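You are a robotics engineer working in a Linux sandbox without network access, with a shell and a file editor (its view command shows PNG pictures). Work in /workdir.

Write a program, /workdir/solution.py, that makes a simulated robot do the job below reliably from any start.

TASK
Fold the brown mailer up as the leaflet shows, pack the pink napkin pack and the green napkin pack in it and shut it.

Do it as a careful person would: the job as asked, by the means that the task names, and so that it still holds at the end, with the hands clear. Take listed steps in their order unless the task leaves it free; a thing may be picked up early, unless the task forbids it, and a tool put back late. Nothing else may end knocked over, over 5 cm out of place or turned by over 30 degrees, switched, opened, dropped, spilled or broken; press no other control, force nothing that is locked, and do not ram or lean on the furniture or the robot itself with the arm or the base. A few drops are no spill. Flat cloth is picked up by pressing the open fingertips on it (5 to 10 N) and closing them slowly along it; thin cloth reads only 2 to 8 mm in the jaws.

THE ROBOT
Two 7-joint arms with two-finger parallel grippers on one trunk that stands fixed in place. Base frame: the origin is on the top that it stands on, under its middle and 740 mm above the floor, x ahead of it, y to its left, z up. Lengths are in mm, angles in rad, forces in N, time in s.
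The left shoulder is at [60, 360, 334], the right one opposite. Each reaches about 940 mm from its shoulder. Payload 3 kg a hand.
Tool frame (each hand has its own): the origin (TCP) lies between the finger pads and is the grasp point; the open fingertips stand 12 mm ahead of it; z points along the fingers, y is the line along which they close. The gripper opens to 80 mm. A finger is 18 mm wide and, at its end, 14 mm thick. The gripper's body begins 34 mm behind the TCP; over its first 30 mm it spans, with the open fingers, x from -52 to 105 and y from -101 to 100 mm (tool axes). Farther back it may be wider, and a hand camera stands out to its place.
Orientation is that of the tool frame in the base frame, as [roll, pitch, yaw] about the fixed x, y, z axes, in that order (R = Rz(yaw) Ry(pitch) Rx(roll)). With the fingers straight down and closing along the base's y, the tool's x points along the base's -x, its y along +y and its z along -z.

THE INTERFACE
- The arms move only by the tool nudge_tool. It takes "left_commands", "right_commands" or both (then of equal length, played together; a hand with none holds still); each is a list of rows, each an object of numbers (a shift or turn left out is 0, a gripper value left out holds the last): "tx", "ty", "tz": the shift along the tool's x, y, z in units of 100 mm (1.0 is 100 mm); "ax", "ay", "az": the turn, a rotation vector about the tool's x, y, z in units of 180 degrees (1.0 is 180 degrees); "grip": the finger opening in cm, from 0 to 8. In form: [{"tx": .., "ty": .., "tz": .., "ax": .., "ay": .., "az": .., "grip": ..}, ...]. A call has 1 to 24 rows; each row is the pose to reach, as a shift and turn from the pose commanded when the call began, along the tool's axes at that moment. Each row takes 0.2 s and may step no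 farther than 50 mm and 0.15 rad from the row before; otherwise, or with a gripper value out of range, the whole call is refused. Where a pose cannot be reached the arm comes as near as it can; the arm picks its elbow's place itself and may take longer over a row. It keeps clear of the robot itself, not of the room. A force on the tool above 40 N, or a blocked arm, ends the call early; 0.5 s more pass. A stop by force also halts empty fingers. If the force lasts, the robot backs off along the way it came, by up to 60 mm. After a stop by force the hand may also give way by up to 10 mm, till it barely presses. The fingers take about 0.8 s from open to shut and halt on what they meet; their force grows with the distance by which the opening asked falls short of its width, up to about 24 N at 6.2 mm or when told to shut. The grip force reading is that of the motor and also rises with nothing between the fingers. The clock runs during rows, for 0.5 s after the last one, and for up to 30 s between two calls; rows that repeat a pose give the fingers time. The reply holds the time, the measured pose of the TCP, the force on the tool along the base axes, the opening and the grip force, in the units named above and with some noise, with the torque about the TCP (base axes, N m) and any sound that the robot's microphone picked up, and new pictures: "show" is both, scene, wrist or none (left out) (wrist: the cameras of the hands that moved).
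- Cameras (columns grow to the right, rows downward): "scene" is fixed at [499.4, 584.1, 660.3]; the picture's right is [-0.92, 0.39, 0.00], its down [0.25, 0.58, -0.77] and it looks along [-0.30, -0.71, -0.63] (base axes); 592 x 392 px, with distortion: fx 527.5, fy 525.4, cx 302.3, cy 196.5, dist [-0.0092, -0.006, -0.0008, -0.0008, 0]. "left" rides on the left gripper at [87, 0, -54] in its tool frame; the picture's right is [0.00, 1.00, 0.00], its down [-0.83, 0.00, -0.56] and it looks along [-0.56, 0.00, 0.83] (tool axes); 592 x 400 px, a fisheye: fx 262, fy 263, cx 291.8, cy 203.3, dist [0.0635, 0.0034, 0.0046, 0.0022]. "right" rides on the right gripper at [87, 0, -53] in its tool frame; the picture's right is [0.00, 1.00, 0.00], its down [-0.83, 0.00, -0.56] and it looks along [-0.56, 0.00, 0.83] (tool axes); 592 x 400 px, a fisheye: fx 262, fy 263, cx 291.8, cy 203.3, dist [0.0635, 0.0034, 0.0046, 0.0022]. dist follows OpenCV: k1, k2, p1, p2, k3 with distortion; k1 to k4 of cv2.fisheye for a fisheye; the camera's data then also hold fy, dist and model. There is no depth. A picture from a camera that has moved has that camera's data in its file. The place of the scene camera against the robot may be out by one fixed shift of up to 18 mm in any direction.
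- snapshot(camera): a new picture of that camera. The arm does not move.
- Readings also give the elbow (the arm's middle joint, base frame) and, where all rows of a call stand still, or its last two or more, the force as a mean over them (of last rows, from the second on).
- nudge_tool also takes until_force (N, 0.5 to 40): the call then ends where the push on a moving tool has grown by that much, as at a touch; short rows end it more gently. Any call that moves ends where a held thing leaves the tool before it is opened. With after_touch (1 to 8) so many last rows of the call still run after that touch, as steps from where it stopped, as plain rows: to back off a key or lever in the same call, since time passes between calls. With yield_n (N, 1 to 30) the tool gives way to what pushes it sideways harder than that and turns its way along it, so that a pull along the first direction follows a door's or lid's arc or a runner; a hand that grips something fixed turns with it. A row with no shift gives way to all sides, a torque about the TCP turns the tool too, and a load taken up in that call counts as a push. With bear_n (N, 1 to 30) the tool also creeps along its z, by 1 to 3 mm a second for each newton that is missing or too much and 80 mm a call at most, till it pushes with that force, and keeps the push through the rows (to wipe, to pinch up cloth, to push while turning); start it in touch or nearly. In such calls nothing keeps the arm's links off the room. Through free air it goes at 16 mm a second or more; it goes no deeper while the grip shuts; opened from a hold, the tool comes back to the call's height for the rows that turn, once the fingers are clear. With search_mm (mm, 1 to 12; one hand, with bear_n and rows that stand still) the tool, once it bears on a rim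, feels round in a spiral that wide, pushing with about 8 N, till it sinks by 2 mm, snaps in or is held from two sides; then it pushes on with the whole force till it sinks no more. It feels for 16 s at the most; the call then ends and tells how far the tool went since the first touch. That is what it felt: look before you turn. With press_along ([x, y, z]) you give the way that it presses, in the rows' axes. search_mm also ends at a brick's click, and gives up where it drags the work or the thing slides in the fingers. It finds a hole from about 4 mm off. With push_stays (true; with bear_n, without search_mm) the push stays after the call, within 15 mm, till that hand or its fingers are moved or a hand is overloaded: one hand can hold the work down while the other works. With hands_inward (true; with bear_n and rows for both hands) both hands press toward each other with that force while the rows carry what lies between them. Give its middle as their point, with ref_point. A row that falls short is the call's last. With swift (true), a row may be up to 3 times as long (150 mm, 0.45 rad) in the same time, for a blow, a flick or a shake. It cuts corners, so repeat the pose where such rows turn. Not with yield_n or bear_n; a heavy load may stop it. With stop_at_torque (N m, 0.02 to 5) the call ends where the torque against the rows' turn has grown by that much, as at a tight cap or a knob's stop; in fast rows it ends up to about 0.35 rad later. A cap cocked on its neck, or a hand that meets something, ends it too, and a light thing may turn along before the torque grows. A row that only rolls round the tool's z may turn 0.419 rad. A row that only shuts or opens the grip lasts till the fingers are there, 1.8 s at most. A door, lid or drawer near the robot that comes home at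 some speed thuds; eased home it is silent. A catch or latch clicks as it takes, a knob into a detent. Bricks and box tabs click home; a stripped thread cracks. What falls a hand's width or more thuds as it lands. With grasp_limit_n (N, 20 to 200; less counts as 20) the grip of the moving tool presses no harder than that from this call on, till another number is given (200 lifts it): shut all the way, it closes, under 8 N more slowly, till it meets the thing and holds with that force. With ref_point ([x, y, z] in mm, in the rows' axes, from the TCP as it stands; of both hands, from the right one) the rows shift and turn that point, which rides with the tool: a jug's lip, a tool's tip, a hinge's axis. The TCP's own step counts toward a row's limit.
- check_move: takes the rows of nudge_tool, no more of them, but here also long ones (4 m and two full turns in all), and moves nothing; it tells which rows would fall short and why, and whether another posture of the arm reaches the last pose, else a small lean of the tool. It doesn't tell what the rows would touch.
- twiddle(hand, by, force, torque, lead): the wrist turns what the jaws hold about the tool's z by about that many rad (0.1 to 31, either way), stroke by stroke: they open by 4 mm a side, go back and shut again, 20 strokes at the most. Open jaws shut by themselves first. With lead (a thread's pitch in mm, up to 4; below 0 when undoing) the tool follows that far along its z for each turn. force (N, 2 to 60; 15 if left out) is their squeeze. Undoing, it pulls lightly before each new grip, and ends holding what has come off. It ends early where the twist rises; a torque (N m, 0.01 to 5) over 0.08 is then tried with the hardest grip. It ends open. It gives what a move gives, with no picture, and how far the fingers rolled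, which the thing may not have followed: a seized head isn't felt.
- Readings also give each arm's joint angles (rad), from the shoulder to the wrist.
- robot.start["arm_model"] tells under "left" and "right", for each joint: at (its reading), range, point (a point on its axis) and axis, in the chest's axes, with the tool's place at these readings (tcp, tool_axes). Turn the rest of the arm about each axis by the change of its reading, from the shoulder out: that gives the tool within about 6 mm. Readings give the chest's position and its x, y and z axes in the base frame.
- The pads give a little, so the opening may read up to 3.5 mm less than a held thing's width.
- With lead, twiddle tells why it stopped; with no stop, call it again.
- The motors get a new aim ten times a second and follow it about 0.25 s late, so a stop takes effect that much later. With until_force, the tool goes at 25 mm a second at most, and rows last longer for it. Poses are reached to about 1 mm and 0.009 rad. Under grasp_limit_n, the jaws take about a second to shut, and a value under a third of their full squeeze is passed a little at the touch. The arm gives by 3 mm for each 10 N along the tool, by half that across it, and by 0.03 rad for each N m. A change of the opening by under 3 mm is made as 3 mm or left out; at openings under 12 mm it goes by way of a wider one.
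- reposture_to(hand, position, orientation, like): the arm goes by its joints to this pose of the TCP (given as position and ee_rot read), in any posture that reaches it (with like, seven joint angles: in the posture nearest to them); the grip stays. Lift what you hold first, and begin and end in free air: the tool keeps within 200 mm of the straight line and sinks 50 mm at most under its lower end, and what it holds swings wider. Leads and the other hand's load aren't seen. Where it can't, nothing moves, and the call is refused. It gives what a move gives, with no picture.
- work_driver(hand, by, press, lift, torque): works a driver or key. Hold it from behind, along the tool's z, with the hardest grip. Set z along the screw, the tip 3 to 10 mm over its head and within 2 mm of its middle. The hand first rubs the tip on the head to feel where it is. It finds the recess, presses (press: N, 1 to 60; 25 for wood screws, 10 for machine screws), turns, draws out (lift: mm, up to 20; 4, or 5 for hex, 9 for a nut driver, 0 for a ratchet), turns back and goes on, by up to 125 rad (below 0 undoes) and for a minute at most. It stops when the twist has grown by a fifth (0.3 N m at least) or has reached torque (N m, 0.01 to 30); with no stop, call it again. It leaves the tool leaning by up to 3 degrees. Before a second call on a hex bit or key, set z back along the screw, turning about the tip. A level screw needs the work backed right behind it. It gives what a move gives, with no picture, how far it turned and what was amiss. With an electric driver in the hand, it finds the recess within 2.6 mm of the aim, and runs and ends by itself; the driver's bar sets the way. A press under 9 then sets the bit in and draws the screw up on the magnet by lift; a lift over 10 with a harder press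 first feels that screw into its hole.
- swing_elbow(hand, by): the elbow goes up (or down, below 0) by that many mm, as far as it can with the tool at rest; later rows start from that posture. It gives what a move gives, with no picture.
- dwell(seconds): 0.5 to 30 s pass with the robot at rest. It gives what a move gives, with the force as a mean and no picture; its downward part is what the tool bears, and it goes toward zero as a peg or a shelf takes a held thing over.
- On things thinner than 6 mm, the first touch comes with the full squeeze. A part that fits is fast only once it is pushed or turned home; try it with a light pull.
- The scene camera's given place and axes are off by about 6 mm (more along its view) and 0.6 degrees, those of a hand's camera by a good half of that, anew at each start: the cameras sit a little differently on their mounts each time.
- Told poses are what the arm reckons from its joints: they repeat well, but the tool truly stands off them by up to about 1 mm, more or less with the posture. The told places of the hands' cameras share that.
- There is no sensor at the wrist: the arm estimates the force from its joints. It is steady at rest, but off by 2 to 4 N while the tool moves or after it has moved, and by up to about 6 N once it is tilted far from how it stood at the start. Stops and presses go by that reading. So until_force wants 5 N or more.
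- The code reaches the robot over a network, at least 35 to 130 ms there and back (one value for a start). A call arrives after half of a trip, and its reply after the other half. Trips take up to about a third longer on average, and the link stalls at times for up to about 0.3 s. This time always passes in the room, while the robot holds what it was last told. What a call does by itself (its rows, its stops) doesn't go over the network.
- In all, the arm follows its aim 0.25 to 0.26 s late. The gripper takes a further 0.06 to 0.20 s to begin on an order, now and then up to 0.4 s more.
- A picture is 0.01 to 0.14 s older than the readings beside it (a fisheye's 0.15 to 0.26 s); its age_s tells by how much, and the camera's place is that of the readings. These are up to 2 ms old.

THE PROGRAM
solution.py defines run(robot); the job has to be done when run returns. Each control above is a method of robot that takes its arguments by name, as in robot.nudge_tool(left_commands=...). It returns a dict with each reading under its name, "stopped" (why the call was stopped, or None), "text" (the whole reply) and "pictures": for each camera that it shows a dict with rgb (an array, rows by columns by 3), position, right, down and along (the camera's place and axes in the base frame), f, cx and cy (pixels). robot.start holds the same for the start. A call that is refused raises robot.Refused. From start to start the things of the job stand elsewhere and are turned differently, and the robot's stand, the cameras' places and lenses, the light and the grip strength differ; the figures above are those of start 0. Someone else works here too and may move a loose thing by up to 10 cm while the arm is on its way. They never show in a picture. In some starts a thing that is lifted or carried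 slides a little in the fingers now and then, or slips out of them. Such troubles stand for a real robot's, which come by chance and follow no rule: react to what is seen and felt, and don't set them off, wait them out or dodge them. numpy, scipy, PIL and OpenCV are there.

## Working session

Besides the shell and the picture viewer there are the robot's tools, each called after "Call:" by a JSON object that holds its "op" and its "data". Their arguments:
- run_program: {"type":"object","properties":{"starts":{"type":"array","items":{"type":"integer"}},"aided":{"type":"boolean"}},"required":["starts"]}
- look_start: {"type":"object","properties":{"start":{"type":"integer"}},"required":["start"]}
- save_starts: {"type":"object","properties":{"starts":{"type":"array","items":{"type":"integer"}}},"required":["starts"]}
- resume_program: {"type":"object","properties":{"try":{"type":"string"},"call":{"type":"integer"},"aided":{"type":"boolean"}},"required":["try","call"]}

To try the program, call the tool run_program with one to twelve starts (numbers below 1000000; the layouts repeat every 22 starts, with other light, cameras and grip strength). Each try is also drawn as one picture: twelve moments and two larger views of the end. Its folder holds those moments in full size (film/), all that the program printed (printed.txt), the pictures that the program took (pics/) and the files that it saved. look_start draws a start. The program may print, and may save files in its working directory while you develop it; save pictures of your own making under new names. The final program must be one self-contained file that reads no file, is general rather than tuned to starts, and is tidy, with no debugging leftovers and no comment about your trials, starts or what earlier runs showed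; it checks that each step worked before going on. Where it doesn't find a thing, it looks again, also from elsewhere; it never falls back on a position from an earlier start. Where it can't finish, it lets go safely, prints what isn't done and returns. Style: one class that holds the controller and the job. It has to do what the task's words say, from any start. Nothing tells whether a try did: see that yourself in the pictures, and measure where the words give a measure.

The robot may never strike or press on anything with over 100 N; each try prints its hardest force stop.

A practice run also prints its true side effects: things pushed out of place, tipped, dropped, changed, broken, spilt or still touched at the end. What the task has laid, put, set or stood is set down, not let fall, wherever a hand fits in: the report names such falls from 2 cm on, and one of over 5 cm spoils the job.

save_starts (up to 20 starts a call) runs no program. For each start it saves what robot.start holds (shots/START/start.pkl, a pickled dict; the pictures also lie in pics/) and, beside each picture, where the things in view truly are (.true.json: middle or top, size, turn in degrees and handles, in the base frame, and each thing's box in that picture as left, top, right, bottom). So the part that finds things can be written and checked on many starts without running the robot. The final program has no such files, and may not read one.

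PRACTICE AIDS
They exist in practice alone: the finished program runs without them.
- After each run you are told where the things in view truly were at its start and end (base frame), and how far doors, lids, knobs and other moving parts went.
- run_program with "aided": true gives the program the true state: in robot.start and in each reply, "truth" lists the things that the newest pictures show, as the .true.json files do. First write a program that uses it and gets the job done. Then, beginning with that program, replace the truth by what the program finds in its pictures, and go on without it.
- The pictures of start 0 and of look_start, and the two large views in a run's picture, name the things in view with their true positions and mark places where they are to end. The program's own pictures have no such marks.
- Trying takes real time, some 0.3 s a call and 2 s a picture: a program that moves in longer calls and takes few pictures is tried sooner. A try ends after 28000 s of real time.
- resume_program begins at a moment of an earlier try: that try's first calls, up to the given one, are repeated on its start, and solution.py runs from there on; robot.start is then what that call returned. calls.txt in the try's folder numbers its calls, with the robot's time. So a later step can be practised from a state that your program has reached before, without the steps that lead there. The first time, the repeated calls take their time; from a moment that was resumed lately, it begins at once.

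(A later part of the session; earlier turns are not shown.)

```bash
cd /workdir/dev; cat parts/3_move.py parts/5_strokes.py parts/6_job.py
```

```text
    # ---------------------------------------------------------------- moving

    def call(self, control, **arguments):
        reply = getattr(self.robot, control)(**arguments)
        self.reading.update(reply)
        return reply

    def measured(self, hand):
        turn = Rotation.from_euler("xyz", self.reading[f"{hand}_ee_rot"]).as_rotvec(degrees=True)
        return pose(self.reading[f"{hand}_position"], turn)

    def opening(self, hand):
        return self.reading[f"{hand}_gripper_width"]

    def wait(self, seconds):
        self.call("dwell", seconds=seconds)

    def move(self, hand, leg, step=40, turn=8, frame=None, laden=False, **options):
        """Take the tool along a leg (of the mailer's frame, unless told), by such steps a row.

        Gives what was heard. Unless the hand is laden, card may come and go between its fingers.
        """
        frame = lying(self.place) if frame is None else frame
        rows = [(self.aim[hand], None)]
        for aim, gap in leg:
            rows += [(part, gap) for part in between(rows[-1][0], frame @ aim, step, turn)]
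        rows, heard = rows[1:], ""
        while rows:
            batch = rows[:24]
            reply = self.call("nudge_tool", **{f"{hand}_commands": [self.row(hand, *row) for row in batch]}, **options)
            heard += str(reply.get("heard") or "")
            stop = reply["stopped"]
            if stop:
                self.aim[hand] = self.measured(hand)
                if laden or "left the tool" not in stop:
                    raise Setback(f"the {hand} hand was {stop}")
                rows = rows[np.argmin([sum(distance(self.aim[hand], aim)) for aim, _ in batch]):]
                continue
            self.aim[hand], rows = batch[-1][0], rows[24:]
            give = 5 + 0.4 * np.linalg.norm(reply[f"{hand}_contact_force"])
            if distance(self.aim[hand], self.measured(hand))[0] > give:
                self.aim[hand] = self.measured(hand)
                raise Setback(f"the {hand} hand fell short of its aim")
        return heard

    def row(self, hand, aim, gap):
        change = np.linalg.inv(self.aim[hand]) @ aim
        turn = Rotation.from_matrix(change[:3, :3]).as_rotvec() / np.pi
        row = dict(zip(("tx", "ty", "tz", "ax", "ay", "az"), map(float, [*change[:3, 3] / 100, *turn])))
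        return row if gap is None else {**row, "grip": float(gap) / 10}

    def grip(self, hand, gap, **options):
        return self.move(hand, [(self.aim[hand], gap)], frame=EYE, **options)

    def rise(self, hand, height):
        self.move(hand, shifted([(self.aim[hand], None)], z=height), step=25, frame=EYE)

    def route(self, hand, goal):
        """Postures that lead from the present one to goal, clear of everything."""
        start = self.joints(hand)
        ends = self.as_right(hand, self.link_frames(np.array([start, goal]))[:, 8])
        lifted = [self.follow(hand, joints, pose((out, 0, up)) @ end, 6)[0]
                  for joints, end in zip((start, goal), ends) for out, up in grid((0, 80), (80, 160))]
        aloft = np.array([tipped((x, -SIDES[hand] * y, 340), 0, (-1, 0))
                          for x, y in grid((330, 480), (0, 250, 500))])
        high = np.vstack([self.posture(hand, aloft, 0), self.home_posture()])
        rolled = [np.append(joints[:6], roll) for joints in high for roll in (start[6], goal[6])]
        nodes = np.array([start, goal, *lifted, *rolled])
        boxes = self.pack_boxes() + ([] if self.place is None else self.card_boxes(lying(self.place)))
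        other = self.balls(OTHER[hand], self.joints(OTHER[hand]))
        share = np.linspace(0, 1, 17)[:, None]

        def least_gap(first, second):
            joints = first + share * (second - first)
            balls = self.balls(hand, joints)
            gaps = np.array([self.clearance(joints, balls), self.ball_gaps(balls, other).min((-1, -2)),
                             self.box_gap(balls[:, OUTER], BALL_RADIUS[OUTER], boxes),
                             self.table_gap(balls, HAND) - 10])
            return gaps

        allowed = np.minimum(least_gap(start, goal)[:, [0, -1]].min(1) - 2, AMPLE)[:, None]
        ways = [[0, *via, 1] for count in range(3) for via in itertools.permutations(range(2, len(nodes)), count)]
        ways.sort(key=lambda way: (np.abs(np.diff(nodes[way], axis=0)).max(1) + 0.8).sum())
        slack = {}
        for way in ways:
            for pair in zip(way, way[1:]):
                if pair not in slack:
                    slack[pair] = (least_gap(*nodes[list(pair)]) - allowed).min()
                if slack[pair] < 0:
                    break
            else:
                return nodes[way[1:]]
        raise Setback(f"the {hand} arm finds no free way")

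    def take_posture(self, hand, joints, like=None):
        aim = self.as_right(hand, self.link_frames(joints)[8])
        reply = self.call("reposture_to", hand=hand, position=aim[:3, 3].tolist(),
                          orientation=Rotation.from_matrix(aim[:3, :3]).as_euler("xyz").tolist(),
                          like=(joints if like is None else like).tolist())
        self.aim[hand] = self.measured(hand) if reply["stopped"] else aim
        if reply["stopped"]:
            raise Setback(f"the {hand} arm was stopped: {reply['stopped']}")

    def travel(self, hand, goal):
        """Go through free air to a posture."""
        if np.abs(goal - self.joints(hand)).max() < 0.03:
            return
        for joints in self.route(hand, goal):
            self.take_posture(hand, joints)
        error = self.joints(hand) - goal
        if np.abs(error).max() > 0.06:
            self.take_posture(hand, goal, goal - error)

    def rest(self, *hands):
        for hand in hands:
            self.travel(hand, self.home_posture())

    # ---------------------------------------------------------------- strokes

    @staticmethod
    def drag_stroke(start, way, camera):
        """Draw the flat blank along by two fingertips that lean the way they go."""
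        down = [(tipped((*start, 4), 20 * camera, camera * unit(way)), 60)]
        end = shifted(down, *way)
        return [shifted(down, z=90), shifted(down, z=8), down, end, shifted(end, z=90)]

    @staticmethod
    def wall_stroke(hinge, out, length, angles, camera):
        """Get a pad under a wall where it juts over the table's edge, and push the wall up."""
        def behind(angle):
            lean = np.interp(angle, (30, 90), (45, 26))
            cos, sin = cos_sin(angle)
            down_cos, down_sin = cos_sin(max(angle, 90 - lean))
            depth = np.interp(angle, (0, 60), (14, 12 + length / 20))
            corner = hinge + np.multiply(out, length * cos - depth * down_cos + 1.5 * sin)
            return jaws((*corner, 1.5 + length * sin - depth * down_sin - 1.5 * cos), lean, out, camera, 27), 54

        under, *push = [behind(angle) for angle in np.arange(angles[1], angles[0] - 1, -6)[::-1]]
        back = [behind(angle) for angle in np.linspace(angles[1], SET * angles[1] - 8, 6)[1:]]
        aside = np.multiply(out, 40)
        return [shifted([under], *aside, 90), shifted([under], *aside) + [under], push, back + shifted(back, *aside, 55)]

    @staticmethod
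    def press_stroke(x, y, camera):
        """Press the blank on the table with the open fingertips."""
        down = [(tipped((x, y, -4), 0, camera), 80)]
        return [shifted(down, z=100), shifted(down, z=15), down]

    @staticmethod
    def wall_hold(x, lean, camera=-1):
        """Take the front wall from above."""
        hold = [(tipped((x, -59, 27 + lean / 3), lean, (camera, 0)), 0)]
        return [shifted(hold, y=-5, z=60, gap=56), shifted(hold, y=-5, gap=56), shifted(hold, gap=20) + hold,
                shifted(hold, z=-4)]

    @staticmethod
    def front_ear_stroke():
        def behind(angle):
            cos, sin = cos_sin(angle)
            off = 1.5 + 14 * abs(sin) + 8.75 * abs(cos)
            return tipped((94.8 + 36 * cos + off * sin, -59 + 36 * sin - off * cos, 32), 0, (0, -1)), 0

        start, back = [behind(-22)], [behind(angle) for angle in (130, 110, 90, 62)]
        return [shifted(start, z=55), start, [behind(angle) for angle in range(0, 151, 15)], back + shifted(back, z=55)]

    @staticmethod
    def swing_stroke(hinge, height, gap):
        """Fold a flap at the side of the lid or the back wall forward, turning the hand with it."""
        def behind(angle, radius=39):
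            cos, sin = cos_sin(angle)
            turned_cos, turned_sin = cos_sin(np.clip(angle, 0, 90))
            out, back = np.array([turned_cos, -turned_sin, 0]), np.array([turned_sin, turned_cos, 0])
            touch = np.array([hinge + radius * cos + 1.5 * sin, 62 - radius * sin + 1.5 * cos, height])
            corner = 8 * np.clip((angle - 90) / 15, 0, 1)
            return tipped(touch + (14 + gap / 2) * back + corner * out, np.interp(angle, (60, 90), (27, 17)), out[:2]), gap

        start, back = [behind(-25)], [behind(angle) for angle in (125, 105, 85, 62)]
        return [shifted(start, x=25, z=45), start, [behind(angle) for angle in range(0, 151, 15)],
                back + shifted(back, x=20, y=-20, z=50)]

    @staticmethod
    def roll_stroke(y=-8):
        """Raise the side flap, fold it over the ears and pinch its tabs into their slots."""
        def finger(x, z, lean, gap=0):
            """The outer corner of the leading finger."""
            return jaws((x, y, z), lean, (1, 0), 1, -14 - gap / 2), gap

        def flap(angle, lean):
            cos, sin = cos_sin(angle)
            radius = max(116 - angle / 5, 106)
            return finger(98.2 + radius * cos, 1.3 + radius * sin, lean)

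        def over(angle, radius, lean, gap):
            cos, sin = cos_sin(angle)
            return finger(95 + radius * cos + 1.5 * sin, 63 + radius * sin - 1.5 * cos, lean, gap)

        def pinch(gap, lean, z, ask=None):
            """The outer pad lies on the outer wall; below z = 18 the palm presses on the wall top."""
            point = (99.9 + 18 * max(0, -cos_sin(lean)[1]), y, z)
            return jaws(point, lean, (1, 0), 1, gap / 2), gap if ask is None else ask

        under = [flap(22, 30)]
        lift = [flap(angle, lean) for angle, lean in ((30, 30), (40, 30), (50, 28), (60, 24), (70, 18), (80, 12), (90, 6))]
        fold = [over(*step) for step in ((105, 42, 0, 0), (120, 42, 0, 0), (135, 42, 0, 0), (150, 48, 0, 20),
                                         (165, 48, 0, 45), (178, 48, 0, 70))]
        down = [(jaws((x, y, z), 0, (1, 0), 1), gap) for x, z, gap in ((92, 45, 70), (92, 32, 70), (94.7, 26, 50))]
        squeeze = [pinch(gap, lean, 24) for gap, lean in ((30, -8), (23, -8), (18, 0), (14, 5), (12, 8), (12, 0))]
        lock = ([pinch(12, 0, 15.5)] + [pinch(9.5, 0, 15.5, 0)] * 6 + [pinch(9.5, 0, 9, 0)] + [pinch(12, 0, 9)] * 6
                + [pinch(16, 0, 9)] * 4)
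        loose = [pinch(16, 0, 22)] + shifted(squeeze, gap=44)
        return [shifted(under, x=25, z=60), shifted(under, x=25) + under, lift, fold, down, squeeze, lock, loose,
                shifted(loose, z=70)]
    # ---------------------------------------------------------------- placing the mailer

    def stations(self, tasks):
        """Places and tasks, best first: roomy for the arms, and near to where the mailer lies."""
        places = np.vstack([self.place, grid(range(190, 640, 25), range(-400, 401, 40), range(-180, 180, 15))])
        way = np.hypot(*(places - self.place)[:, :2].T) + np.abs(wrap(places[:, 2] - self.place[2]))
        cost = way / 100 + 5 * (way > 0)
        found = []
        for task in tasks:
            bound = np.minimum(self.room(places) + 10, AMPLE)
            bound[0] = AMPLE
            bound = np.minimum(bound, self.jut(lying(places), task))
            hand, strokes, holds, _ = task
            for arm, ways in [(OTHER[hand], holds)] * bool(holds) + [(hand, ways) for ways in strokes]:
                live = bound > 0
                ends = [[[way[index][-1] for index in (0, len(way) // 2)]] for way in ways]
                firsts = [self.sweep(arm, lying(places[live])[:, None] @ end[0][0][0], lying(places[live])[:, None])[0]
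                          for end in ends]
                bound[live] = np.minimum(bound[live], np.max(firsts, (0, 2)))
            order = np.argsort(cost - bound)
            order = order[bound[order] > 0]
            for start in range(0, len(order), 48):
                chunk = order[start:start + 48]
                if len(found) > 2 and bound[chunk[0]] - cost[chunk[0]] < found[2][0] + 2:
                    break
                value = np.minimum(self.plan(lying(places[chunk]), task)[0], bound[chunk])
                found += [(gap - cost[index], places[index], task) for gap, index in zip(value, chunk) if gap > 0]
                found.sort(key=lambda entry: -entry[0])
        return [entry[1:] for entry in found]

    def haul_plan(self, goal):
        """The best way to slide the mailer to goal by its front wall."""
        share = np.linspace(0, 1, 17)[:, None]
        routes = []
        turn = wrap(goal[2] - self.place[2])
        for swing in {turn, turn - 360 * np.sign(turn) * (abs(turn) > 110)}:
            straight = self.place + share * np.append(goal[:2] - self.place[:2], swing)
            routes += [straight + np.sin(np.pi * share) ** 0.7 * (*bow, 0)
                       for bow in grid((0, -50, 50, 110, 170), (0, -90, 90, -180, 180))]
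        routes = np.array(routes)
        room = self.room(routes)
        room = (room - np.minimum(room[:, [0, -1]].min(1, keepdims=True) - 15, 0)).min(1) + 5
        length = np.linalg.norm(np.diff(routes, axis=1), axis=-1).sum(1)
        keep = np.argsort(length / 60 - np.minimum(room, AMPLE))[:16]
        frames, best = lying(routes[keep]), (-999,)
        for hand, x, camera in itertools.product(HANDS, (-55, 55), (-1, 1)):
            stroke = self.wall_hold(x, 0, camera)
            above, hold = stroke[0][0][0], stroke[-1][-1][0]
            paths = np.concatenate([frames[:, :1] @ above, frames @ hold, frames[:, -1:] @ above], 1)
            least, first, swept = self.sweep(hand, paths, frames[:, [0, *range(len(share)), -1]])
            least = np.minimum(least, self.apart(swept, self.balls(OTHER[hand], self.home_posture())).min(-1))
            gap = np.minimum(np.minimum(least, room[keep, None]), AMPLE)
            score = gap - length[keep, None] / 60 - np.abs(SWIVELS)
            route, swivel = np.unravel_index(score.argmax(), score.shape)
            if gap[route, swivel] > 0 and score[route, swivel] > best[0]:
                best = (score[route, swivel], hand, stroke, first[route, swivel], routes[keep[route]])
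        return best[1:]

    def check_wall(self, hand):
        self.grip(hand, 0)
        if not 0.6 < self.opening(hand) < 12:
            raise Setback("the card is not between the fingers")

    def take_wall(self, hand, stroke, joints):
        above, down, hold = stroke[:3]
        self.travel(hand, joints)
        self.move(hand, above + down, step=25)
        self.move(hand, hold, step=2)
        self.check_wall(hand)

    def leave_wall(self, hand, stroke):
        self.move(hand, shifted(stroke[2], gap=56), step=10)
        self.move(hand, stroke[0], step=25)

    def haul(self, hand, stroke, joints, route):
        self.rest(OTHER[hand])
        self.take_wall(hand, stroke, joints)
        self.move(hand, [(frame @ stroke[2][-1][0], 0) for frame in lying(route)], step=16, turn=4.5, frame=EYE)
        self.place = route[-1]
        self.leave_wall(hand, stroke)

    def prepare(self, tasks):
        """Bring the mailer to where one of the tasks can be done; give its hand and choices."""
        for _ in range(3):
            for place, task in self.stations(tasks)[:8]:
                if np.array_equal(place, self.place):
                    return task[0], self.plan(lying(place)[None], task)[1]
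                haul = self.haul_plan(place)
                if haul:
                    self.haul(*haul)
                    self.find_mailer()
                    gap, choices = self.plan(lying(self.place)[None], task)
                    if gap[0] > 0:
                        return task[0], choices
                    break
        raise Setback("there is no place where the arms can do the next step")

    # ---------------------------------------------------------------- folding

    def alone(self, ways, frame=None):
        """The hand, the way and the first posture that suit one hand's stroke best."""
        frame = lying(self.place) if frame is None else frame
        plans = [(*self.plan(frame[None], (hand, [ways], [], None)), hand) for hand in HANDS]
        gap, choices, hand = max(plans, key=lambda plan: plan[0][0])
        if gap[0] < 0:
            raise Setback("no arm reaches the place")
        self.rest(OTHER[hand])
        self.travel(hand, choices[1][1])
        return hand, choices[1][0]

    def drag(self, shift):
        """Slide the flat blank by about this shift; the fingertips slip half of their way."""
        length = np.linalg.norm(shift)
        way = lying(self.place)[:2, :2].T @ unit(shift) * min(2 * length, length + 50, 150)
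        starts = [start for start in grid((0, -50, 50), (30, -20)) if np.abs(start + 0.6 * way).max() < 105]
        hand, (above, near, down, end, away) = self.alone(
            [self.drag_stroke(start, way, camera) for start in starts for camera in (-1, 1)])
        self.move(hand, above + near, step=25)
        self.move(hand, down, step=1.5)
        eased = (self.measured(hand) - self.aim[hand])[2, 3] - 1.5
        try:
            self.move(hand, shifted(down, z=eased) + shifted(end, z=eased), step=5)
        except Setback:
            pass
        self.rise(hand, 90)

    def push_wall(self, hand, stroke, joints):
        above, under, push, away = stroke
        self.travel(hand, joints)
        self.move(hand, above + under, step=15)
        self.move(hand, push, step=10)
        self.wait(4)
        self.move(hand, away, step=20)

    def raise_wall(self, hand, choices):
        ((above, near, down), joints), work = choices
        holder = OTHER[hand]
        self.rest(hand)
        self.travel(holder, joints)
        self.move(holder, above + near, step=25)
        self.move(holder, down, step=2)
        self.push_wall(hand, *work)
        self.move(holder, above, step=20)

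    def raise_front(self):
        push = self.wall_stroke((68, -59), (0, -1), 58.5, (-13, 143), -1)
        tasks = [(hand, [[mirrored(push, side)]],
                  [mirrored(self.press_stroke(-95, 20, (0, camera)), side) for camera in (1, -1)], (68 * side, -117.5))
                 for hand in HANDS for side in (-1, 1)]
        for _ in range(8):
            frames = lying(self.place)[None]
            gap, choices, task = max(((*self.plan(frames, task), task) for task in tasks), key=lambda plan: plan[0][0])
            print('F gap', gap, self.jut(frames, task))
            if gap[0] > 3:
                return self.raise_wall(task[0], choices)
            edge = self.table[np.argmin(self.table[:, 2] - self.table[:, :2] @ self.place[:2])]
            self.drag(edge[:2] * (14 - self.jut(frames, task)[0]))
            self.find_mailer()
        raise Setback("the blank does not slide to the table's edge")

    def raise_back(self):
        pushes = [self.wall_stroke((-45, 59), (0, 1), 225, (-10, 146), camera) for camera in (1, -1)]
        self.raise_wall(*self.prepare([
            (hand, [[mirrored(push, side) for push in pushes]], [mirrored(self.press_stroke(-195, 0, (-1, 0)), side)],
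             (-45 * side, 275)) for hand, side in SIDES.items()]))

    def fold_flap(self, hand, stroke, joints):
        above, start, fold, away = stroke
        self.travel(hand, joints)
        self.move(hand, above + start, step=15)
        self.move(hand, fold, step=8, turn=6)
        self.wait(4)
        self.move(hand, away, step=15)

    def side_task(self, side, strokes, point=None):
        sign = SIDES[side]
        return (side, [[mirrored(way, sign) for way in ways] for ways in strokes],
                [mirrored(self.wall_hold(-70, lean), sign) for lean in (0, 22)], point and (sign * point[0], point[1]))

    def fold_side(self, sides):
        strokes = [[self.front_ear_stroke()], [self.swing_stroke(94.8, 22, gap) for gap in (80, 30)],
                   [self.wall_stroke((98.2, -8), (1, 0), 121, (-8, 70), 1)], [self.roll_stroke()]]
        hand, ((hold, hold_joints), front, back, flap, (roll, joints)) = self.prepare(
            [self.side_task(side, strokes, (210, -8)) for side in sides])
        holder = OTHER[hand]
        self.rest(hand)
        self.take_wall(holder, hold, hold_joints)
        self.move(holder, hold[3], step=2)
        self.fold_flap(hand, *front)
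        self.angles[f"{hand} front ear"] = 88
        self.fold_flap(hand, *back)
        self.angles[f"{hand} back ear"] = 88
        self.push_wall(hand, *flap)
        self.angles[f"{hand} outer wall"] = 42
        above, under, lift, fold, down, squeeze, lock, loose, away = roll
        self.travel(hand, joints)
        self.move(hand, above + under, step=12)
        self.move(hand, lift, step=9)
        self.move(hand, fold, step=5)
        self.move(hand, down, step=4)
        heard = self.move(hand, squeeze, step=1.2, turn=2)
        for _ in range(3):
            heard += self.move(hand, lock, step=1.6)
            if heard.count("click") >= 2:
                break
        self.move(hand, loose, step=5)
        self.move(hand, away, step=20)
        self.angles.update({f"{hand} {name}": 90 for name in ("outer wall", "wall top", "inner wall")})
        self.rest(hand)
        self.leave_wall(holder, hold)
        return hand
```

```bash
cd /workdir/dev; cat dbg.py x3.py x5.py mock.py
```

```text
import re, pickle, glob, time, copy, sys
np.set_printoptions(precision=1, suppress=True, linewidth=200)
TNAME={n:'brown mailer '+n.replace('tuck','tuck flap').replace('wing','lid wing') for n in PANELS if n!='base'}
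EDGES=[415,392,405,298,448,390,392,408,298,335,340,398,298,392,350,402,298,438,455,650,650,358]
LAY=[(261,-123),(234,10),(218,119),(165,172),(282,36),(220,10),(270,-132),(247,45),(116,182),(161,62),(187,-137),(277,-81),(151,169),(255,24),(145,-165),(204,-94),(119,187),(320,0),(273,-32),(14,196),(57,-189),(153,-26)]
def short(n): return ''.join(w[0] for w in n.split())+('d' if n=='lid' else '')
class Dev(MailerJob):
    VERB=1; AIDED=True
    def __init__(s,robot):
        super().__init__(robot); s.mock=type(robot).__name__=='Mock'; s.truth={}; s.log=[]; s.note(robot.start); s.n=0
        if s.mock:
            for h in HANDS: T=np.eye(4); T[:3,3],T[:3,:3]=robot.cmd[h]; s.aim[h]=T
            if getattr(robot,'state',None): s.__dict__.update(robot.state)
        elif robot.start['time_s']>0:
            import base64,zlib
            s.__dict__.update(pickle.loads(zlib.decompress(base64.b64decode(STATE)))); s.note(robot.start); print('state at',s.n,[round(distance(s.aim[h],s.measured(h))[0]) for h in HANDS])
    def state(s): return copy.deepcopy({k:v for k,v in s.__dict__.items() if k not in('robot','reading','log','mock')})
    def mark(s,tag=None):
        if tag: print('== %s: call %d t%.0f cpu%.0f'%(tag,s.n,s.reading['time_s'],time.process_time()))
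        if s.mock:
            if tag: s.robot.dump('/workdir/dev/ck/%s.pkl'%tag,s.state())
            return
        s.log.append(dict(key=(s.reading['time_s'],list(s.reading['left_position']),list(s.reading['right_position'])),state=s.state(),reading={k:v for k,v in s.reading.items() if k not in('pictures','arm_model','text')}))
        if tag: s.flush()
    def flush(s):
        if not s.mock: pickle.dump(s.log,open('state.pkl','wb'))
    def note(s,r):
        for t in r.get('truth') or []: s.truth[t['name']]=t
    def call(s,control,**a):
        r=super().call(control,**a); s.note(r); s.n+=1
        for l in (r.get('text') or '').split('\n'):
            if l and not re.match(r'(left|right)(_| joints allow)|chest|time_s|stops so far|taken|heard|stopped in row|truth|picture',l): print('   TEXT',l[:260])
        return r
    def true_place(s): m=s.truth['brown mailer']; return np.array([*m['centre'][:2],m['yaw']],float)
    def true_angles(s): return {n:s.truth[t]['now'] for n,t in TNAME.items() if t in s.truth}
    def rep(s,tag,h=None):
        if 'brown mailer' not in s.truth or s.place is None: return
        M=lying(s.place); p=s.true_place(); A=s.true_angles(); d=M[:2,:2].T@(p-s.place)[:2]; ch={n:v for n,v in A.items() if abs(v-getattr(s,'shown',{}).get(n,0))>1.4}; s.shown={**getattr(s,'shown',{}),**ch}
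        o='%d %s M%+.0f%+.0f%+.0f'%(s.n,tag,*d,wrap(p[2]-s.place[2]))+(' tilt%d'%s.truth['brown mailer']['tilt'] if s.truth['brown mailer']['tilt'] else '')+' '+' '.join('%s=%.0f'%(short(n),v) for n,v in ch.items())
        if h: o+=' |%s F%.0f,%.0f,%.0f w%.1f'%(h[0],*(M[:3,:3].T@s.reading[h+'_contact_force']),s.opening(h)); e=distance(s.aim[h],s.measured(h)); o+=' e%.0f'%e[0] if e[0]>1.5 else ''
        if s.mock and s.VERB>1: o+=' '+str(s.robot.touched()).replace("'",'')
        print(o)
    def move(s,hand,leg,*a,**k):
        f=sys._getframe(1); tag=[n for n,v in f.f_locals.items() if v is leg]; tag=tag[0] if tag else f.f_code.co_name
        try: r=super().move(hand,leg,*a,**k)
        finally:
            s.mark()
            if s.VERB: s.rep(tag,hand)
        if r: print('   heard',r)
        return r
    def wait(s,t): super().wait(t); s.mark()
    def take_posture(s,hand,joints,like=None):
        super().take_posture(hand,joints,like); s.mark(); e=np.abs(s.joints(hand)-joints).max()
        if e>.06 and s.VERB>1: print('   posture',hand,'off %.2f'%e,like is not None)
    def haul(s,hand,stroke,joints,route): print('haul',hand,route[0],route[8],route[-1]); super().haul(hand,stroke,joints,route)
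    def prepare(s,tasks):
        h,c=super().prepare(tasks); print('prepared',h,s.place,'swivels',[round(float(x[1][2]),1) for x in c if x[0]],'gap %.0f'%max(s.plan(lying(s.place)[None],t)[0][0] for t in tasks)); return h,c
    def snap(s,c='scene'):
        if s.mock: s.robot.frames.append(s.robot.render())
        else: s.call('snapshot',camera=c); s.mark()
class Aided(Dev):
    def survey(s):
        assert s.reading['time_s']<1 or s.mock
        s.place=s.true_place(); s.lay=int(np.argmin(np.linalg.norm(np.array(LAY)-s.place[:2],axis=1))); e=EDGES[s.lay]
        s.table=np.array([(1,0,e),(-1,0,760-e),(0,1,650),(0,-1,650)],float)
        s.furniture=[{19:(EYE,(370,-122,0),(563,298,265)),20:(EYE,(370,-521,0),(563,-101,265))}.get(s.lay,(EYE,(-330,-300,0),(-130,300,265)))]
        for c in COLOURS:
            t=s.truth.get(c+' napkin pack')
            if t: s.packs[c]=np.array([*t['centre'][:2],t['yaw']],float)
    def find_mailer(s):
        if not s.mock: s.snap()
        s.place=s.true_place(); s.angles.update(s.true_angles()); s.mark()
def run(robot):
    j=Aided(robot); j.VERB=2
    try:
        if j.place is None:
            j.survey()
            if j.mock:
                j.place[0]+=34+j.on_table(carry(lying(j.place),np.array([(-68,-117.5,0),(68,-117.5,0)]))).min(); j.packs={'green':np.array([j.table[0,2]-90,560,0]),'pink':np.array([j.table[0,2]-90,-560,0])}
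                j.note(robot.put(j.place,{},j.packs)); j.find_mailer()
        if j.angles['front wall']<60: j.raise_front(); j.find_mailer(); j.mark('F')
        if j.angles['back wall']<60: j.raise_back(); j.find_mailer(); j.mark('B')
        for k in (1,2):
            sides=[s for s in HANDS if j.angles[s+' outer wall']<60]
            if sides: j.fold_side(sides); j.find_mailer(); j.mark('S%d'%(3-len(sides)))
    finally: j.flush()
def run(robot):
    j=Aided(robot); j.VERB=2; h='left'; y=-8
    def go(gap,lean,ask,z,**k):
        a=mirrored([[(jaws((99.9+18*max(0,-cos_sin(lean)[1]),y,z),lean,(1,0),1,gap/2),ask)]],-1)[0]
        print('>',gap,lean,ask,z,end=' '); j.move(h,a*2,step=1.2,turn=2,**k); A=j.true_angles(); print('      ',[A['left '+n] for n in ('outer wall','wall top','inner wall')],j.reading[h+'_grip_force'])
    try:
        for z in (13,11.5,10,8.5): go(9.5,0,0,z)
        j.snap('left'); j.snap('right')
        go(12,0,12,8.5); go(16,0,16,8.5); go(16,0,16,24); go(50,0,50,24)
    finally: j.flush()
"""Own stand-in for the robot: floating compliant hands + card physics, kinematic arms for clearances."""
import numpy as np, mujoco, pickle, json, cv2, copy
from scipy.spatial.transform import Rotation as Rot
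from scipy.spatial import ConvexHull
import kin
from kin import fk, ik, logR, box, cyl
def mir(P): return [(-x,y) for x,y in P]
def sym(P): return P+mir(P)[::-1]
def rect(x0,x1,y0,y1): return [(x0,y0),(x1,y0),(x1,y1),(x0,y1)]
EAR=[(94.8,65),(145,65),(148,68),(148,98),(124,112),(94.8,114)]
WING=[(86,121),(98,125),(113,136),(126,152),(134.5,168),(134.5,206),(86,224)]
def panels():
    P={'base':(None,None,None,rect(-98.2,98.2,-59,59)),
     'front wall':('base',(0,-59),(-1,0),rect(-94.8,94.8,-117.5,-59)),
     'back wall':('base',(0,59),(1,0),rect(-94.8,94.8,59,117.7)),
     'lid':('back wall',(0,117.7),(1,0),rect(-86,86,117.7,232.3)),
     'tuck flap':('lid',(0,232.3),(1,0),sym([(80.5,232.3),(80.5,264),(75,278),(61,284)]))}
    for s,n in ((1,'right'),(-1,'left')):
        f=lambda Q:[(s*x,y) for x,y in Q]
        P[n+' front ear']=('front wall',(s*94.8,-88),(0,-s),f([(x,-y) for x,y in EAR]))
        P[n+' back ear']=('back wall',(s*94.8,88),(0,-s),f(EAR))
        P[n+' outer wall']=('base',(s*98.2,0),(0,-s),f(rect(98.2,157.3,-59.3,59.3)))
        P[n+' wall top']=(n+' outer wall',(s*157.3,0),(0,-s),f(rect(157.3,164.2,-55,55)))
        P[n+' inner wall']=(n+' wall top',(s*164.2,0),(0,-s),f([(164.2,-55),(219.5,-52.5),(219.5,52.5),(164.2,55)]))
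        P[n+' lid wing']=('lid',(s*86,175),(0,-s),f(WING))
    return P
PAN=panels()
PAR=dict(k=0.0062,yld=13.,fr=0.0,dens=10.,mu_t=.5,mu_c=.5,mu_f=.8,soft=1,tau=2.)   # k: Nm/rad per mm of crease
def fm(a): return ' '.join('%.6g'%x for x in np.ravel(a))
def build(par):
    meshes=[]
    def mesh(P):
        meshes.append('<mesh name="m%d" vertex="%s"/>'%(len(meshes),fm(np.array(P)/1000))); return 'm%d'%(len(meshes)-1)
    def body(n,org):
        pa,pv,ax,poly=PAN[n]; o=np.array([*(pv or (0,0)),1.5]); poly=np.array(poly,float)
        s='<body name="%s" pos="%s">'%(n,fm((o-org)/1000))
        if pa:
            L=np.ptp(poly@np.array(ax,float))
            s+='<joint name="%s" axis="%g %g 0" stiffness="%g" damping="%g" armature="3e-5" frictionloss="%g" solimpfriction="0.99 0.999 0.001" solreffriction="0.004 1"/>'%(n,*ax,par['k']*L,par['k']*L*.06,par['fr']*L)
        else: s+='<freejoint name="base"/>'
        V=np.array([[x,y,z] for x,y in poly for z in (0,3)])-o
        if len(poly)==4 and len(set(poly[:,0]))==2 and len(set(poly[:,1]))==2:
            g='type="box" pos="%s" size="%s"'%(fm(V.mean(0)/1000),fm(np.ptp(V,axis=0)/2000))
        else: g='type="mesh" mesh="%s"'%mesh(V)
        s+='<geom name="%s" %s density="%g" friction="%g" contype="1" conaffinity="7"/>'%(n,g,par['dens']/.003,par['mu_c'])
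        B=lambda x0,x1,y0,y1:'<geom name="%s %g %g" type="box" pos="%s" size="%s" density="%g" friction="%g" contype="1" conaffinity="7"/>'%(n,x0,y0,fm((np.array([x0+x1,y0+y1,3])/2-o)/1000),fm(np.abs([x1-x0,y1-y0,3])/2000),par['dens']/.003,par['mu_c'])
        if n=='base':
            s=s.replace('size="0.0982','size="0.0895')
            for k in (1,-1): s+=B(k*94,k*98.2,-59,59)+''.join(B(k*89.5,k*94,*y) for y in ((-59,-43),(-18.5,18.5),(43,59)))
        if 'inner' in n:
            k=np.sign(pv[0]); s+=B(k*219.5,k*224.2,20,41)+B(k*219.5,k*224.2,-41,-20)
        return s+''.join(body(c,o) for c in PAN if PAN[c][0]==n)+'</body>'
    W=body('base',np.zeros(3)); A='';E=''
    for n in ('pink','green'):
        W+='<body name="%s"><freejoint name="%s"/><geom name="%s" type="box" size=".0525 .026 .008" mass=".6" friction=".5" contype="1" conaffinity="7"/></body>'%(n,n,n)
    for h in ('left','right'):
        W+='<body name="%s_aim" mocap="true"><site name="%s_aim"/></body>'%(h,h)
        W+='<body name="%s_hand" gravcomp="1"><freejoint name="%s"/><inertial pos="0 0 0" mass="3" diaginertia=".03 .03 .03"/><site name="%s"/>'%(h,h,h)
        for i,P in enumerate(kin.HAND): W+='<geom name="%s_%s" type="mesh" mesh="%s" contype="2" conaffinity="4" friction=".5"/>'%(h,['palm','block','cam','stalk'][i],mesh(P))
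        for k in (1,-1):
            W+='<body name="%s_f%d" gravcomp="1"><inertial pos="0 0 0" mass=".1" diaginertia="1e-5 1e-5 1e-5"/><joint name="%s_f%d" type="slide" axis="0 %d 0" range="0 .04" damping="150" solreflimit=".004 1" solimplimit=".99 .999 .001"/>'%(h,k,h,k,k)
            W+='<geom name="%s_f%d" type="box" pos="0 %g .002" size=".0087 .007 .010" contype="2" conaffinity="4" friction="%g" priority="1"/>'%(h,k,.007*k,par['mu_f'])
            W+='<geom name="%s_f%d_" type="mesh" mesh="%s" contype="2" conaffinity="4" friction=".5" priority="1"/></body>'%(h,k,mesh(np.vstack([kin.FINGER[:8],box((-8.7,8.7),(.5,14),(-8,-6))])*[1,k,1]))
            A+='<position name="%s_f%d" joint="%s_f%d" kp="7800" forcerange="-24 24"/>'%(h,k,h,k)
        W+='</body>'; E+='<joint joint1="%s_f1" joint2="%s_f-1" solref=".004 1" solimp=".99 .999 .001"/>'%(h,h)
        for i,(k,b) in enumerate([(6700,280),(6700,280),(3300,200),(33,2),(33,2),(33,2)]):
            A+='<position site="%s" refsite="%s_aim" gear="%s" kp="%g" kv="%g"/>'%(h,h,fm(np.eye(6)[i]),k,b)
        for i in kin.LINK:
            W+='<body name="%s_l%d" mocap="true">'%(h,i)+''.join('<geom name="%s_l%d_%d" type="mesh" mesh="%s" contype="0" conaffinity="0"/>'%(h,i,j,mesh(P*([1,-1,1] if h=='left' else 1))) for j,P in enumerate(kin.LINK[i]))+'</body>'
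    for i,P in enumerate([cyl([0,0,0],[0,0,1],46,3,75),box((-100,55),(-30,30),(80,105)),cyl([0,0,0],[0,0,1],20,75,900)]):
        W+='<geom name="post%d" type="mesh" mesh="%s" contype="0" conaffinity="0"/>'%(i,mesh(P))
    W+='<body name="table" mocap="true"><geom name="table" type="box" size=".38 .7 .015" friction="%g" contype="4" conaffinity="3"/></body>'%par['mu_t']
    return '''<mujoco><compiler angle="radian"/><option gravity="0 0 -.49" timestep=".002" noslip_iterations="3" integrator="implicitfast" cone="elliptic" impratio="10"><flag multiccd="enable"/></option>
    <default><geom solref=".01 1" solimp=".98 .999 .0005"/></default><asset>%s</asset><worldbody>%s</worldbody><equality>%s</equality><actuator>%s</actuator></mujoco>'''%(''.join(meshes),W,E,A)
def quat(R): return Rot.from_matrix(R).as_quat(scalar_first=True)
EDGE=dict(zip(range(22),[415,392,405,298,448,390,392,408,298,335,340,398,298,392,350,402,298,438,455,650,650,358]))
class Refused(Exception): pass
class Mock:
    Refused=Refused
    def __init__(s,start,par=None,pose=None,edge=None,warn=12):
        s.par={**PAR,**(par or {})}; s.m=m=mujoco.MjModel.from_xml_string(build(s.par)); s.d=d=mujoco.MjData(m); s.warn=warn
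        a=m.joint('base').dofadr[0]; m.dof_damping[a:a+6]=[2,2,2,.02,.02,.02]; mujoco.mj_setConst(m,d)
        st=pickle.load(open(f'/workdir/shots/{start}/start.pkl','rb'))
        T={t['name']:t for k in (start%22,start%22+22) for t in json.load(open(f'/workdir/shots/{k}/pics/000_scene.true.json'))['things']}
        for n,k in (('base','brown mailer'),('pink','pink napkin pack'),('green','green napkin pack')):
            c,y=list(T[k]['centre']),T[k]['yaw']
            if n=='base':
                c[2]=1.5
                if pose is not None: c[:2],y=pose[:2],pose[2]
            d.joint(n).qpos=[*np.array(c)/1000,*quat(Rot.from_euler('z',y,degrees=True).as_matrix())]
        d.mocap_pos[m.body('table').mocapid[0]]=[((edge or EDGE[start%22])-380)/1000,0,-.015]
        s.q={};s.cmd={};s.grip={}
        for h in ('left','right'):
            s.q[h]=np.array(st[h+'_joint angles']); F=fk(h,s.q[h])[8]; s.cmd[h]=(F[:3,3],F[:3,:3]); s.grip[h]=80
            d.joint(h).qpos=[*F[:3,3]/1000,*quat(F[:3,:3])]; s.aim(h,*s.cmd[h])
            for k in (1,-1): d.joint(f'{h}_f{k}').qpos=.04; d.actuator(f'{h}_f{k}').ctrl=.04
            s.links(h)
        s.names=[n for n in PAN if n!='base']; s.adr=np.array([m.joint(n).qposadr[0] for n in s.names]); s.vadr=np.array([m.joint(n).dofadr[0] for n in s.names])
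        s.rest=np.zeros(len(s.names))
        gid=lambda p:[i for i in range(m.ngeom) if m.geom(i).name.startswith(p)]
        arm={h:[i for i in gid(h+'_') ] for h in ('left','right')}; nm=lambda i:m.geom(i).name
        s.pairs=[(a,b) for a in arm['left'] for b in arm['right'] if not('_l0' in nm(a) and '_l0' in nm(b))]
        card=[m.geom(n).id for n in PAN]
        for h in arm:
            for a in arm[h]:
                n=nm(a)[len(h):]
                if n[:3] in('_l0','_l1','_l2'): continue
                s.pairs+=[(a,b) for b in gid('post')]
                if n[:2]!='_f': s.pairs.append((a,m.geom('table').id))
                if n[:3] not in ('_l3','_l4'): s.pairs+=[(a,b) for b in gid(h+'_l0')+gid(h+'_l1')+gid(h+'_l2')]
                if n[:2]=='_l': s.pairs+=[(a,b) for b in card]
        s.pairs=np.array(s.pairs)
        s.bore={}; s.locked=set(); s.frames=[]; s.log={}; s.touch={}; s.low={}; s.ncall=0; s.faces={}
        mujoco.mj_forward(m,d); s.start={**s.reply(None),'pictures':st['pictures'],'arm_model':st['arm_model']}
    def load(s,run,t):
        import glob
        st={};T={}
        for r in pickle.load(open(glob.glob(f'/workdir/runs/{run}*')[0]+'/log.pkl','rb')):
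            if r.get('time_s',0)<=t+.01: st.update(r); T.update({x['name']:x for x in r.get('truth',[])})
        d=s.d
        for n,k in (('base','brown mailer'),('pink','pink napkin pack'),('green','green napkin pack')):
            if k in T: d.joint(n).qpos=[*np.array(T[k]['centre'][:2])/1000,.0015 if n=='base' else T[k]['centre'][2]/1000,*quat(Rot.from_euler('z',T[k]['yaw'],degrees=True).as_matrix())]
        for i,n in enumerate(s.names): d.qpos[s.adr[i]]=s.rest[i]=np.radians(T.get('brown mailer '+n,{}).get('now',0))
        for h in s.q:
            s.q[h]=np.array(st[h+'_joint angles']); p=np.array(st[h+'_position']); R=Rot.from_euler('xyz',st[h+'_ee_rot']).as_matrix(); s.cmd[h]=(p,R); s.grip[h]=g=st[h+'_gripper_width']
            d.joint(h).qpos=[*p/1000,*quat(R)]; s.aim(h,p,R); s.links(h)
            for k in (1,-1): d.joint(f'{h}_f{k}').qpos=g/2000; d.actuator(f'{h}_f{k}').ctrl=g/2000
        for h,c in st.get('cmd',{}).items(): s.cmd[h]=c; s.aim(h,*c)
        s.plastic(); mujoco.mj_forward(s.m,d); s.start={**s.start,**s.reply(None)}
    def put(s,place=None,angles={},packs={}):
        d=s.d
        for n,pl,z in [('base',place,1.5)]+[(c,v,8) for c,v in packs.items()]:
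            if pl is not None: d.joint(n).qpos=[pl[0]/1000,pl[1]/1000,z/1000,*quat(Rot.from_euler('z',pl[2],degrees=True).as_matrix())]
        for n,a in angles.items():
            i=s.names.index(n.replace('tuck','tuck flap').replace('wing','lid wing')); d.qpos[s.adr[i]]=s.rest[i]=np.radians(a)
        s.plastic(); mujoco.mj_forward(s.m,d); return s.reply(None)
    def aim(s,h,p,R):
        i=s.m.body(h+'_aim').mocapid[0]; s.d.mocap_pos[i]=p/1000; mujoco.mju_mat2Quat(s.d.mocap_quat[i],np.ascontiguousarray(R).ravel())
    def links(s,h):
        for i,F in enumerate(fk(h,s.q[h])[:8]):
            k=s.m.body(f'{h}_l{i}').mocapid[0]; s.d.mocap_pos[k]=F[:3,3]/1000; mujoco.mju_mat2Quat(s.d.mocap_quat[k],np.ascontiguousarray(F[:3,:3]).ravel())
    def force(s,h):
        b=s.d.body(h+'_hand'); i=s.m.body(h+'_aim').mocapid[0]; R=b.xmat.reshape(3,3); v=s.d.joint(h).qvel[:3]
        return R@(np.array([6700,6700,3300])*(R.T@(b.xpos-s.d.mocap_pos[i]))+np.array([280,280,200])*(R.T@v))
    def plastic(s):
        q=s.d.qpos[s.adr]; y=np.radians(s.par['yld']); w=np.maximum(y,.405*np.abs(q))
        s.rest+=(np.clip(s.rest,q-w,q+w)-s.rest)*.01/s.par['tau']
        e=s.rest-q
        if s.par['soft']: e=e*y/np.maximum(y,np.abs(s.rest)*.68)
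        s.m.qpos_spring[s.adr]=q+np.clip(e,-y,y)
    def clear(s):
        m,d=s.m,s.d; a,b=s.pairs.T
        near=np.linalg.norm(d.geom_xpos[a]-d.geom_xpos[b],axis=1)-m.geom_rbound[a]-m.geom_rbound[b]<s.warn/1000
        for i,j in s.pairs[near]:
            x=mujoco.mj_geomDistance(m,d,i,j,s.warn/1000+.001,None)*1000
            if x<s.warn and x!=0:
                k=m.geom(i).name+'|'+m.geom(j).name
                if k.endswith('table') and x>s.warn/3: continue
                s.log[k]=min(s.log.get(k,99),round(x))
        f=np.zeros(6)
        for i,c in enumerate(d.contact[:d.ncon]):
            n=[m.geom(c.geom1).name,m.geom(c.geom2).name]
            if any('_' in x for x in n):
                mujoco.mj_contactForce(m,d,i,f); k='|'.join(sorted(x.replace('_f-1','_f').replace('_f1','_f') for x in n)); s.touch[k]=max(s.touch.get(k,0),round(f[0],1))
    def dump(s,f,state=None): pickle.dump(dict(state=state,bore=s.bore,qpos=s.d.qpos.copy(),ctrl=s.d.ctrl.copy(),mp=s.d.mocap_pos.copy(),mq=s.d.mocap_quat.copy(),rest=s.rest.copy(),q=dict(s.q),cmd=dict(s.cmd),grip=dict(s.grip)),open(f,'wb'))
    def restore(s,f):
        o=pickle.load(open(f,'rb')); d=s.d; d.qpos[:]=o['qpos']; d.qvel[:]=0; d.ctrl[:]=o['ctrl']; d.mocap_pos[:]=o['mp']; d.mocap_quat[:]=o['mq']; s.rest=o['rest']; s.q=o['q']; s.cmd=o['cmd']; s.grip=o['grip']; s.state=o['state']; s.bore=o['bore']
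        s.plastic(); mujoco.mj_forward(s.m,d); s.start={**s.start,**s.reply(None)}
    def advance(s,A,B,T=.2,until=None,f0=None):
        n=max(1,int(round(T/.01))); W={h:logR(A[h][1].T@B[h][1]) for h in B}
        for k in range(1,n+1):
            for h in B: s.aim(h,A[h][0]+(B[h][0]-A[h][0])*k/n,A[h][1]@cv2.Rodrigues(W[h]*k/n)[0])
            mujoco.mj_step(s.m,s.d,5); s.plastic()
            for h in B:
                F=s.force(h)
                if np.linalg.norm(F)>40 or (until and np.linalg.norm(F-f0[h])>until): return 'stopped (%s hand): force %.0f N'%(h,np.linalg.norm(F))
    def solve(s,h,p,R):
        s.q[h],e,r=ik(h,s.q[h],p,R); s.links(h)
        if e>1 or r>.01: s.log[h+' short']=max(s.log.get(h+' short',0),round(e+r*200))
        mg=np.minimum(s.q[h]-kin.LO,kin.HI-s.q[h]); j=mg.argmin()
        if mg[j]<.02: s.log[f'{h} q{j+1}']=round(s.q[h][j],2)
    def nudge_tool(s,left_commands=None,right_commands=None,show=None,until_force=None,bear_n=None,**kw):
        C={h:c for h,c in (('left',left_commands),('right',right_commands)) if c}; base={**s.cmd,**{h:v for h,v in s.bore.items() if h in C}}; [s.bore.pop(h,0) for h in C]; stop=None; f0={h:s.force(h) for h in C}
        creep=0
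        n=len(next(iter(C.values()))); assert n<=24
        for i in range(n):
            B={};T=.2
            for h,c in C.items():
                r=c[i]; p,R=base[h]; B[h]=(p+R@np.array([r.get(k,0) for k in ('tx','ty','tz')])*100,R@cv2.Rodrigues(np.array([r.get(k,0) for k in ('ax','ay','az')],float)*np.pi)[0])
                dd=np.linalg.norm(B[h][0]+creep*B[h][1][:,2]-s.cmd[h][0]); w=logR(s.cmd[h][1].T@B[h][1])
                if dd>50.01 or (np.linalg.norm(w)>.1501 and (np.linalg.norm(w[:2])>1e-3 or abs(w[2])>.419)): raise Refused('row too long')
                if until_force: T=max(T,dd/25)
                if 'grip' in r:
                    if abs(r['grip']*10-s.grip[h])>1 and dd<.01 and np.linalg.norm(w)<1e-4: T=.9
                    s.grip[h]=r['grip']*10
                    for k in (1,-1): s.d.actuator(f'{h}_f{k}').ctrl=s.grip[h]/2000-(.003 if s.grip[h]==0 else 0)
                if bear_n:
                    z=B[h][1][:,2]; creep+=np.clip((bear_n+s.force(h)@z)*.2,-3,3); B[h]=(B[h][0]+z*creep,B[h][1])
                s.solve(h,*B[h])
            stop=s.advance(s.cmd,B,T,until_force,f0); s.clear()
            if stop:
                for h in C: b=s.d.body(h+'_hand'); s.cmd[h]=(b.xpos*1000,b.xmat.reshape(3,3).copy()); s.aim(h,*s.cmd[h])
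                break
            s.cmd.update(B)
        s.idle(.5)
        if bear_n: b=s.d.body(h+'_hand'); s.bore[h]=(b.xpos*1000,b.xmat.reshape(3,3).copy())
        return s.reply(stop,show)
    def idle(s,T):
        for k in range(int(T/.01)): mujoco.mj_step(s.m,s.d,5); s.plastic()
    def dwell(s,seconds): s.idle(min(seconds,8)); return s.reply(None)
    def snapshot(s,camera): return s.reply(None)
    def reposture_to(s,hand,position,orientation,like=None):
        h=hand; p=np.array(position,float); R=Rot.from_euler('xyz',orientation).as_matrix(); q0=s.q[h]; q1,e,r=ik(h,q0 if like is None else like,p,R,200)
        s.bore.pop(h,0)
        if e>1: raise Refused('no posture')
        n=int(np.abs(q1-q0).max()/.12)+1
        for k in range(1,n+1):
            s.q[h]=q0+(q1-q0)*k/n; F=fk(h,s.q[h])[8]; B={h:(F[:3,3],F[:3,:3])}; s.links(h); s.advance(s.cmd,B); s.clear(); s.cmd.update(B)
        s.idle(.5); return s.reply(None)
    def reply(s,stop,show=None):
        d=s.d; r=dict(stopped=stop,text='',time_s=round(d.time,1),pictures={}); s.ncall+=1
        for h in s.q:
            b=d.body(h+'_hand'); r[h+'_position']=list(b.xpos*1000); r[h+'_ee_rot']=list(Rot.from_matrix(b.xmat.reshape(3,3)).as_euler('xyz'))
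            r[h+'_contact_force']=list(np.round(s.force(h),1)); r[h+'_gripper_width']=round(d.joint(h+'_f1').qpos[0]*2000,1); r[h+'_joint angles']=[round(float(x),3) for x in s.q[h]]
            r[h+'_grip_force']=round(-d.actuator(h+'_f1').force[0],1); r[h+'_elbow']=list(fk(h,s.q[h])[4][:3,3])
        T=[]
        for n,k in (('base','brown mailer'),('pink','pink napkin pack'),('green','green napkin pack')):
            R=d.body(n).xmat.reshape(3,3); T.append(dict(name=k,centre=list(np.round(d.body(n).xpos*1000,1)),yaw=round(np.degrees(np.arctan2(R[1,0],R[0,0])),1),tilt=round(np.degrees(np.arccos(min(1,R[2,2]))))))
        r['truth']=T+[dict(name='brown mailer '+n,now=round(np.degrees(d.qpos[a]),1)) for n,a in zip(s.names,s.adr)]
        if s.log: print('      !!',{k:float(v) for k,v in s.log.items()}); s.log={}
        if show: s.frames.append(s.render())
        return r
    def touched(s):
        t={k:float(v) for k,v in s.touch.items() if v>0}; s.touch={}; return t
    def render(s,views=((200,35),(-90,89.9)),size=440,span=620,arms=True):
        m,d=s.m,s.d; c=d.body('base').xpos*1000+[0,0,60]; R=d.body('base').xmat.reshape(3,3); yaw=np.arctan2(R[1,0],R[0,0]); out=[]
        for az,el in views:
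            a,e=np.radians(az)+yaw,np.radians(el); w=np.array([np.cos(a)*np.cos(e),np.sin(a)*np.cos(e),np.sin(e)]); u=np.array([-np.sin(a),np.cos(a),0]); v=np.cross(u,w); B=np.array([u,v,w])
            im=np.full((size,size,3),235,np.uint8); zb=np.full((size,size),-1e9); wire=[]; Y,X=np.mgrid[:size,:size]
                n=m.geom(g).name
                if g not in s.faces:
                    V=box(*[(-x,x) for x in m.geom_size[g]]) if m.geom_type[g]==6 else m.mesh_vert[m.mesh_vertadr[m.geom_dataid[g]]:][:m.mesh_vertnum[m.geom_dataid[g]]].astype(float)
                    H=ConvexHull(V); s.faces[g]=(V*1000,H.simplices,H.equations[:,:3])
                V,S,N=s.faces[g]; G=d.geom_xmat[g].reshape(3,3); P=(V@G.T+d.geom_xpos[g]*1000-c)@B.T*size/span+[size/2,size/2,0]; N=N@G.T@B.T
                if '_l' in n or n.startswith('post'):
                    if arms: wire.append((cv2.convexHull(P[:,:2].astype(np.int32)),(200,0,0) if 'left_' in n else (0,0,200) if 'right_' in n else (0,0,0)))
                    continue
                col=np.array((190,150,120) if n=='table' else (255,200,200) if 'left_' in n else (200,200,255) if 'right_' in n else (180,120,255) if n=='pink' else (80,200,80) if n=='green' else (60,120,200) if 'ear' in n or 'wing' in n else (120,200,230) if 'inner' in n or 'tuck' in n else (90,160,210))
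                for t,nn in zip(S,N):
                    if nn[2]<1e-3: continue
                    T=P[t]; x0,y0=np.clip(T[:,:2].min(0).astype(int),0,size); x1,y1=np.clip(T[:,:2].max(0).astype(int)+2,0,size)
                    if x1<=x0 or y1<=y0: continue
                    k=np.zeros((y1-y0,x1-x0),np.uint8); cv2.fillConvexPoly(k,np.round((T[:,:2]-[x0,y0])*16).astype(np.int32),1,shift=4)
                    z=np.clip(T[0,2]-(nn[0]*(X[y0:y1,x0:x1]-T[0,0])+nn[1]*(Y[y0:y1,x0:x1]-T[0,1]))/nn[2],T[:,2].min(),T[:,2].max()); k=(k>0)&(z>zb[y0:y1,x0:x1])
                    zb[y0:y1,x0:x1][k]=z[k]; im[y0:y1,x0:x1][k]=col*(.55+.45*abs(nn@[.4,-.5,.77]))
            for hh,col in wire: cv2.polylines(im,[hh],True,col,1)
            cv2.putText(im,'%d t%.0f'%(s.ncall,d.time),(4,14),0,.5,(0,0,0),1); out.append(im)
        return np.hstack(out)
    def film(s,f='/workdir/v/s.png',n=2):
        F=list(s.frames)
        if not F: return
        while len(F)%n: F.append(F[0]*0)
        cv2.imwrite(f,np.vstack([np.hstack(F[i:i+n]) for i in range(0,len(F),n)]))
if __name__=='__main__':
    import sys,time
    t=time.time(); r=Mock(int(sys.argv[1])); ns={}
    if len(sys.argv)>2: r.restore('/workdir/dev/ck/%s.pkl'%sys.argv[2])
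    exec(compile(open('/workdir/solution.py').read(),'/workdir/solution.py','exec'),ns)
    try: ns['run'](r)
    finally: r.frames.append(r.render()); r.film()
    print('real',time.time()-t)
```

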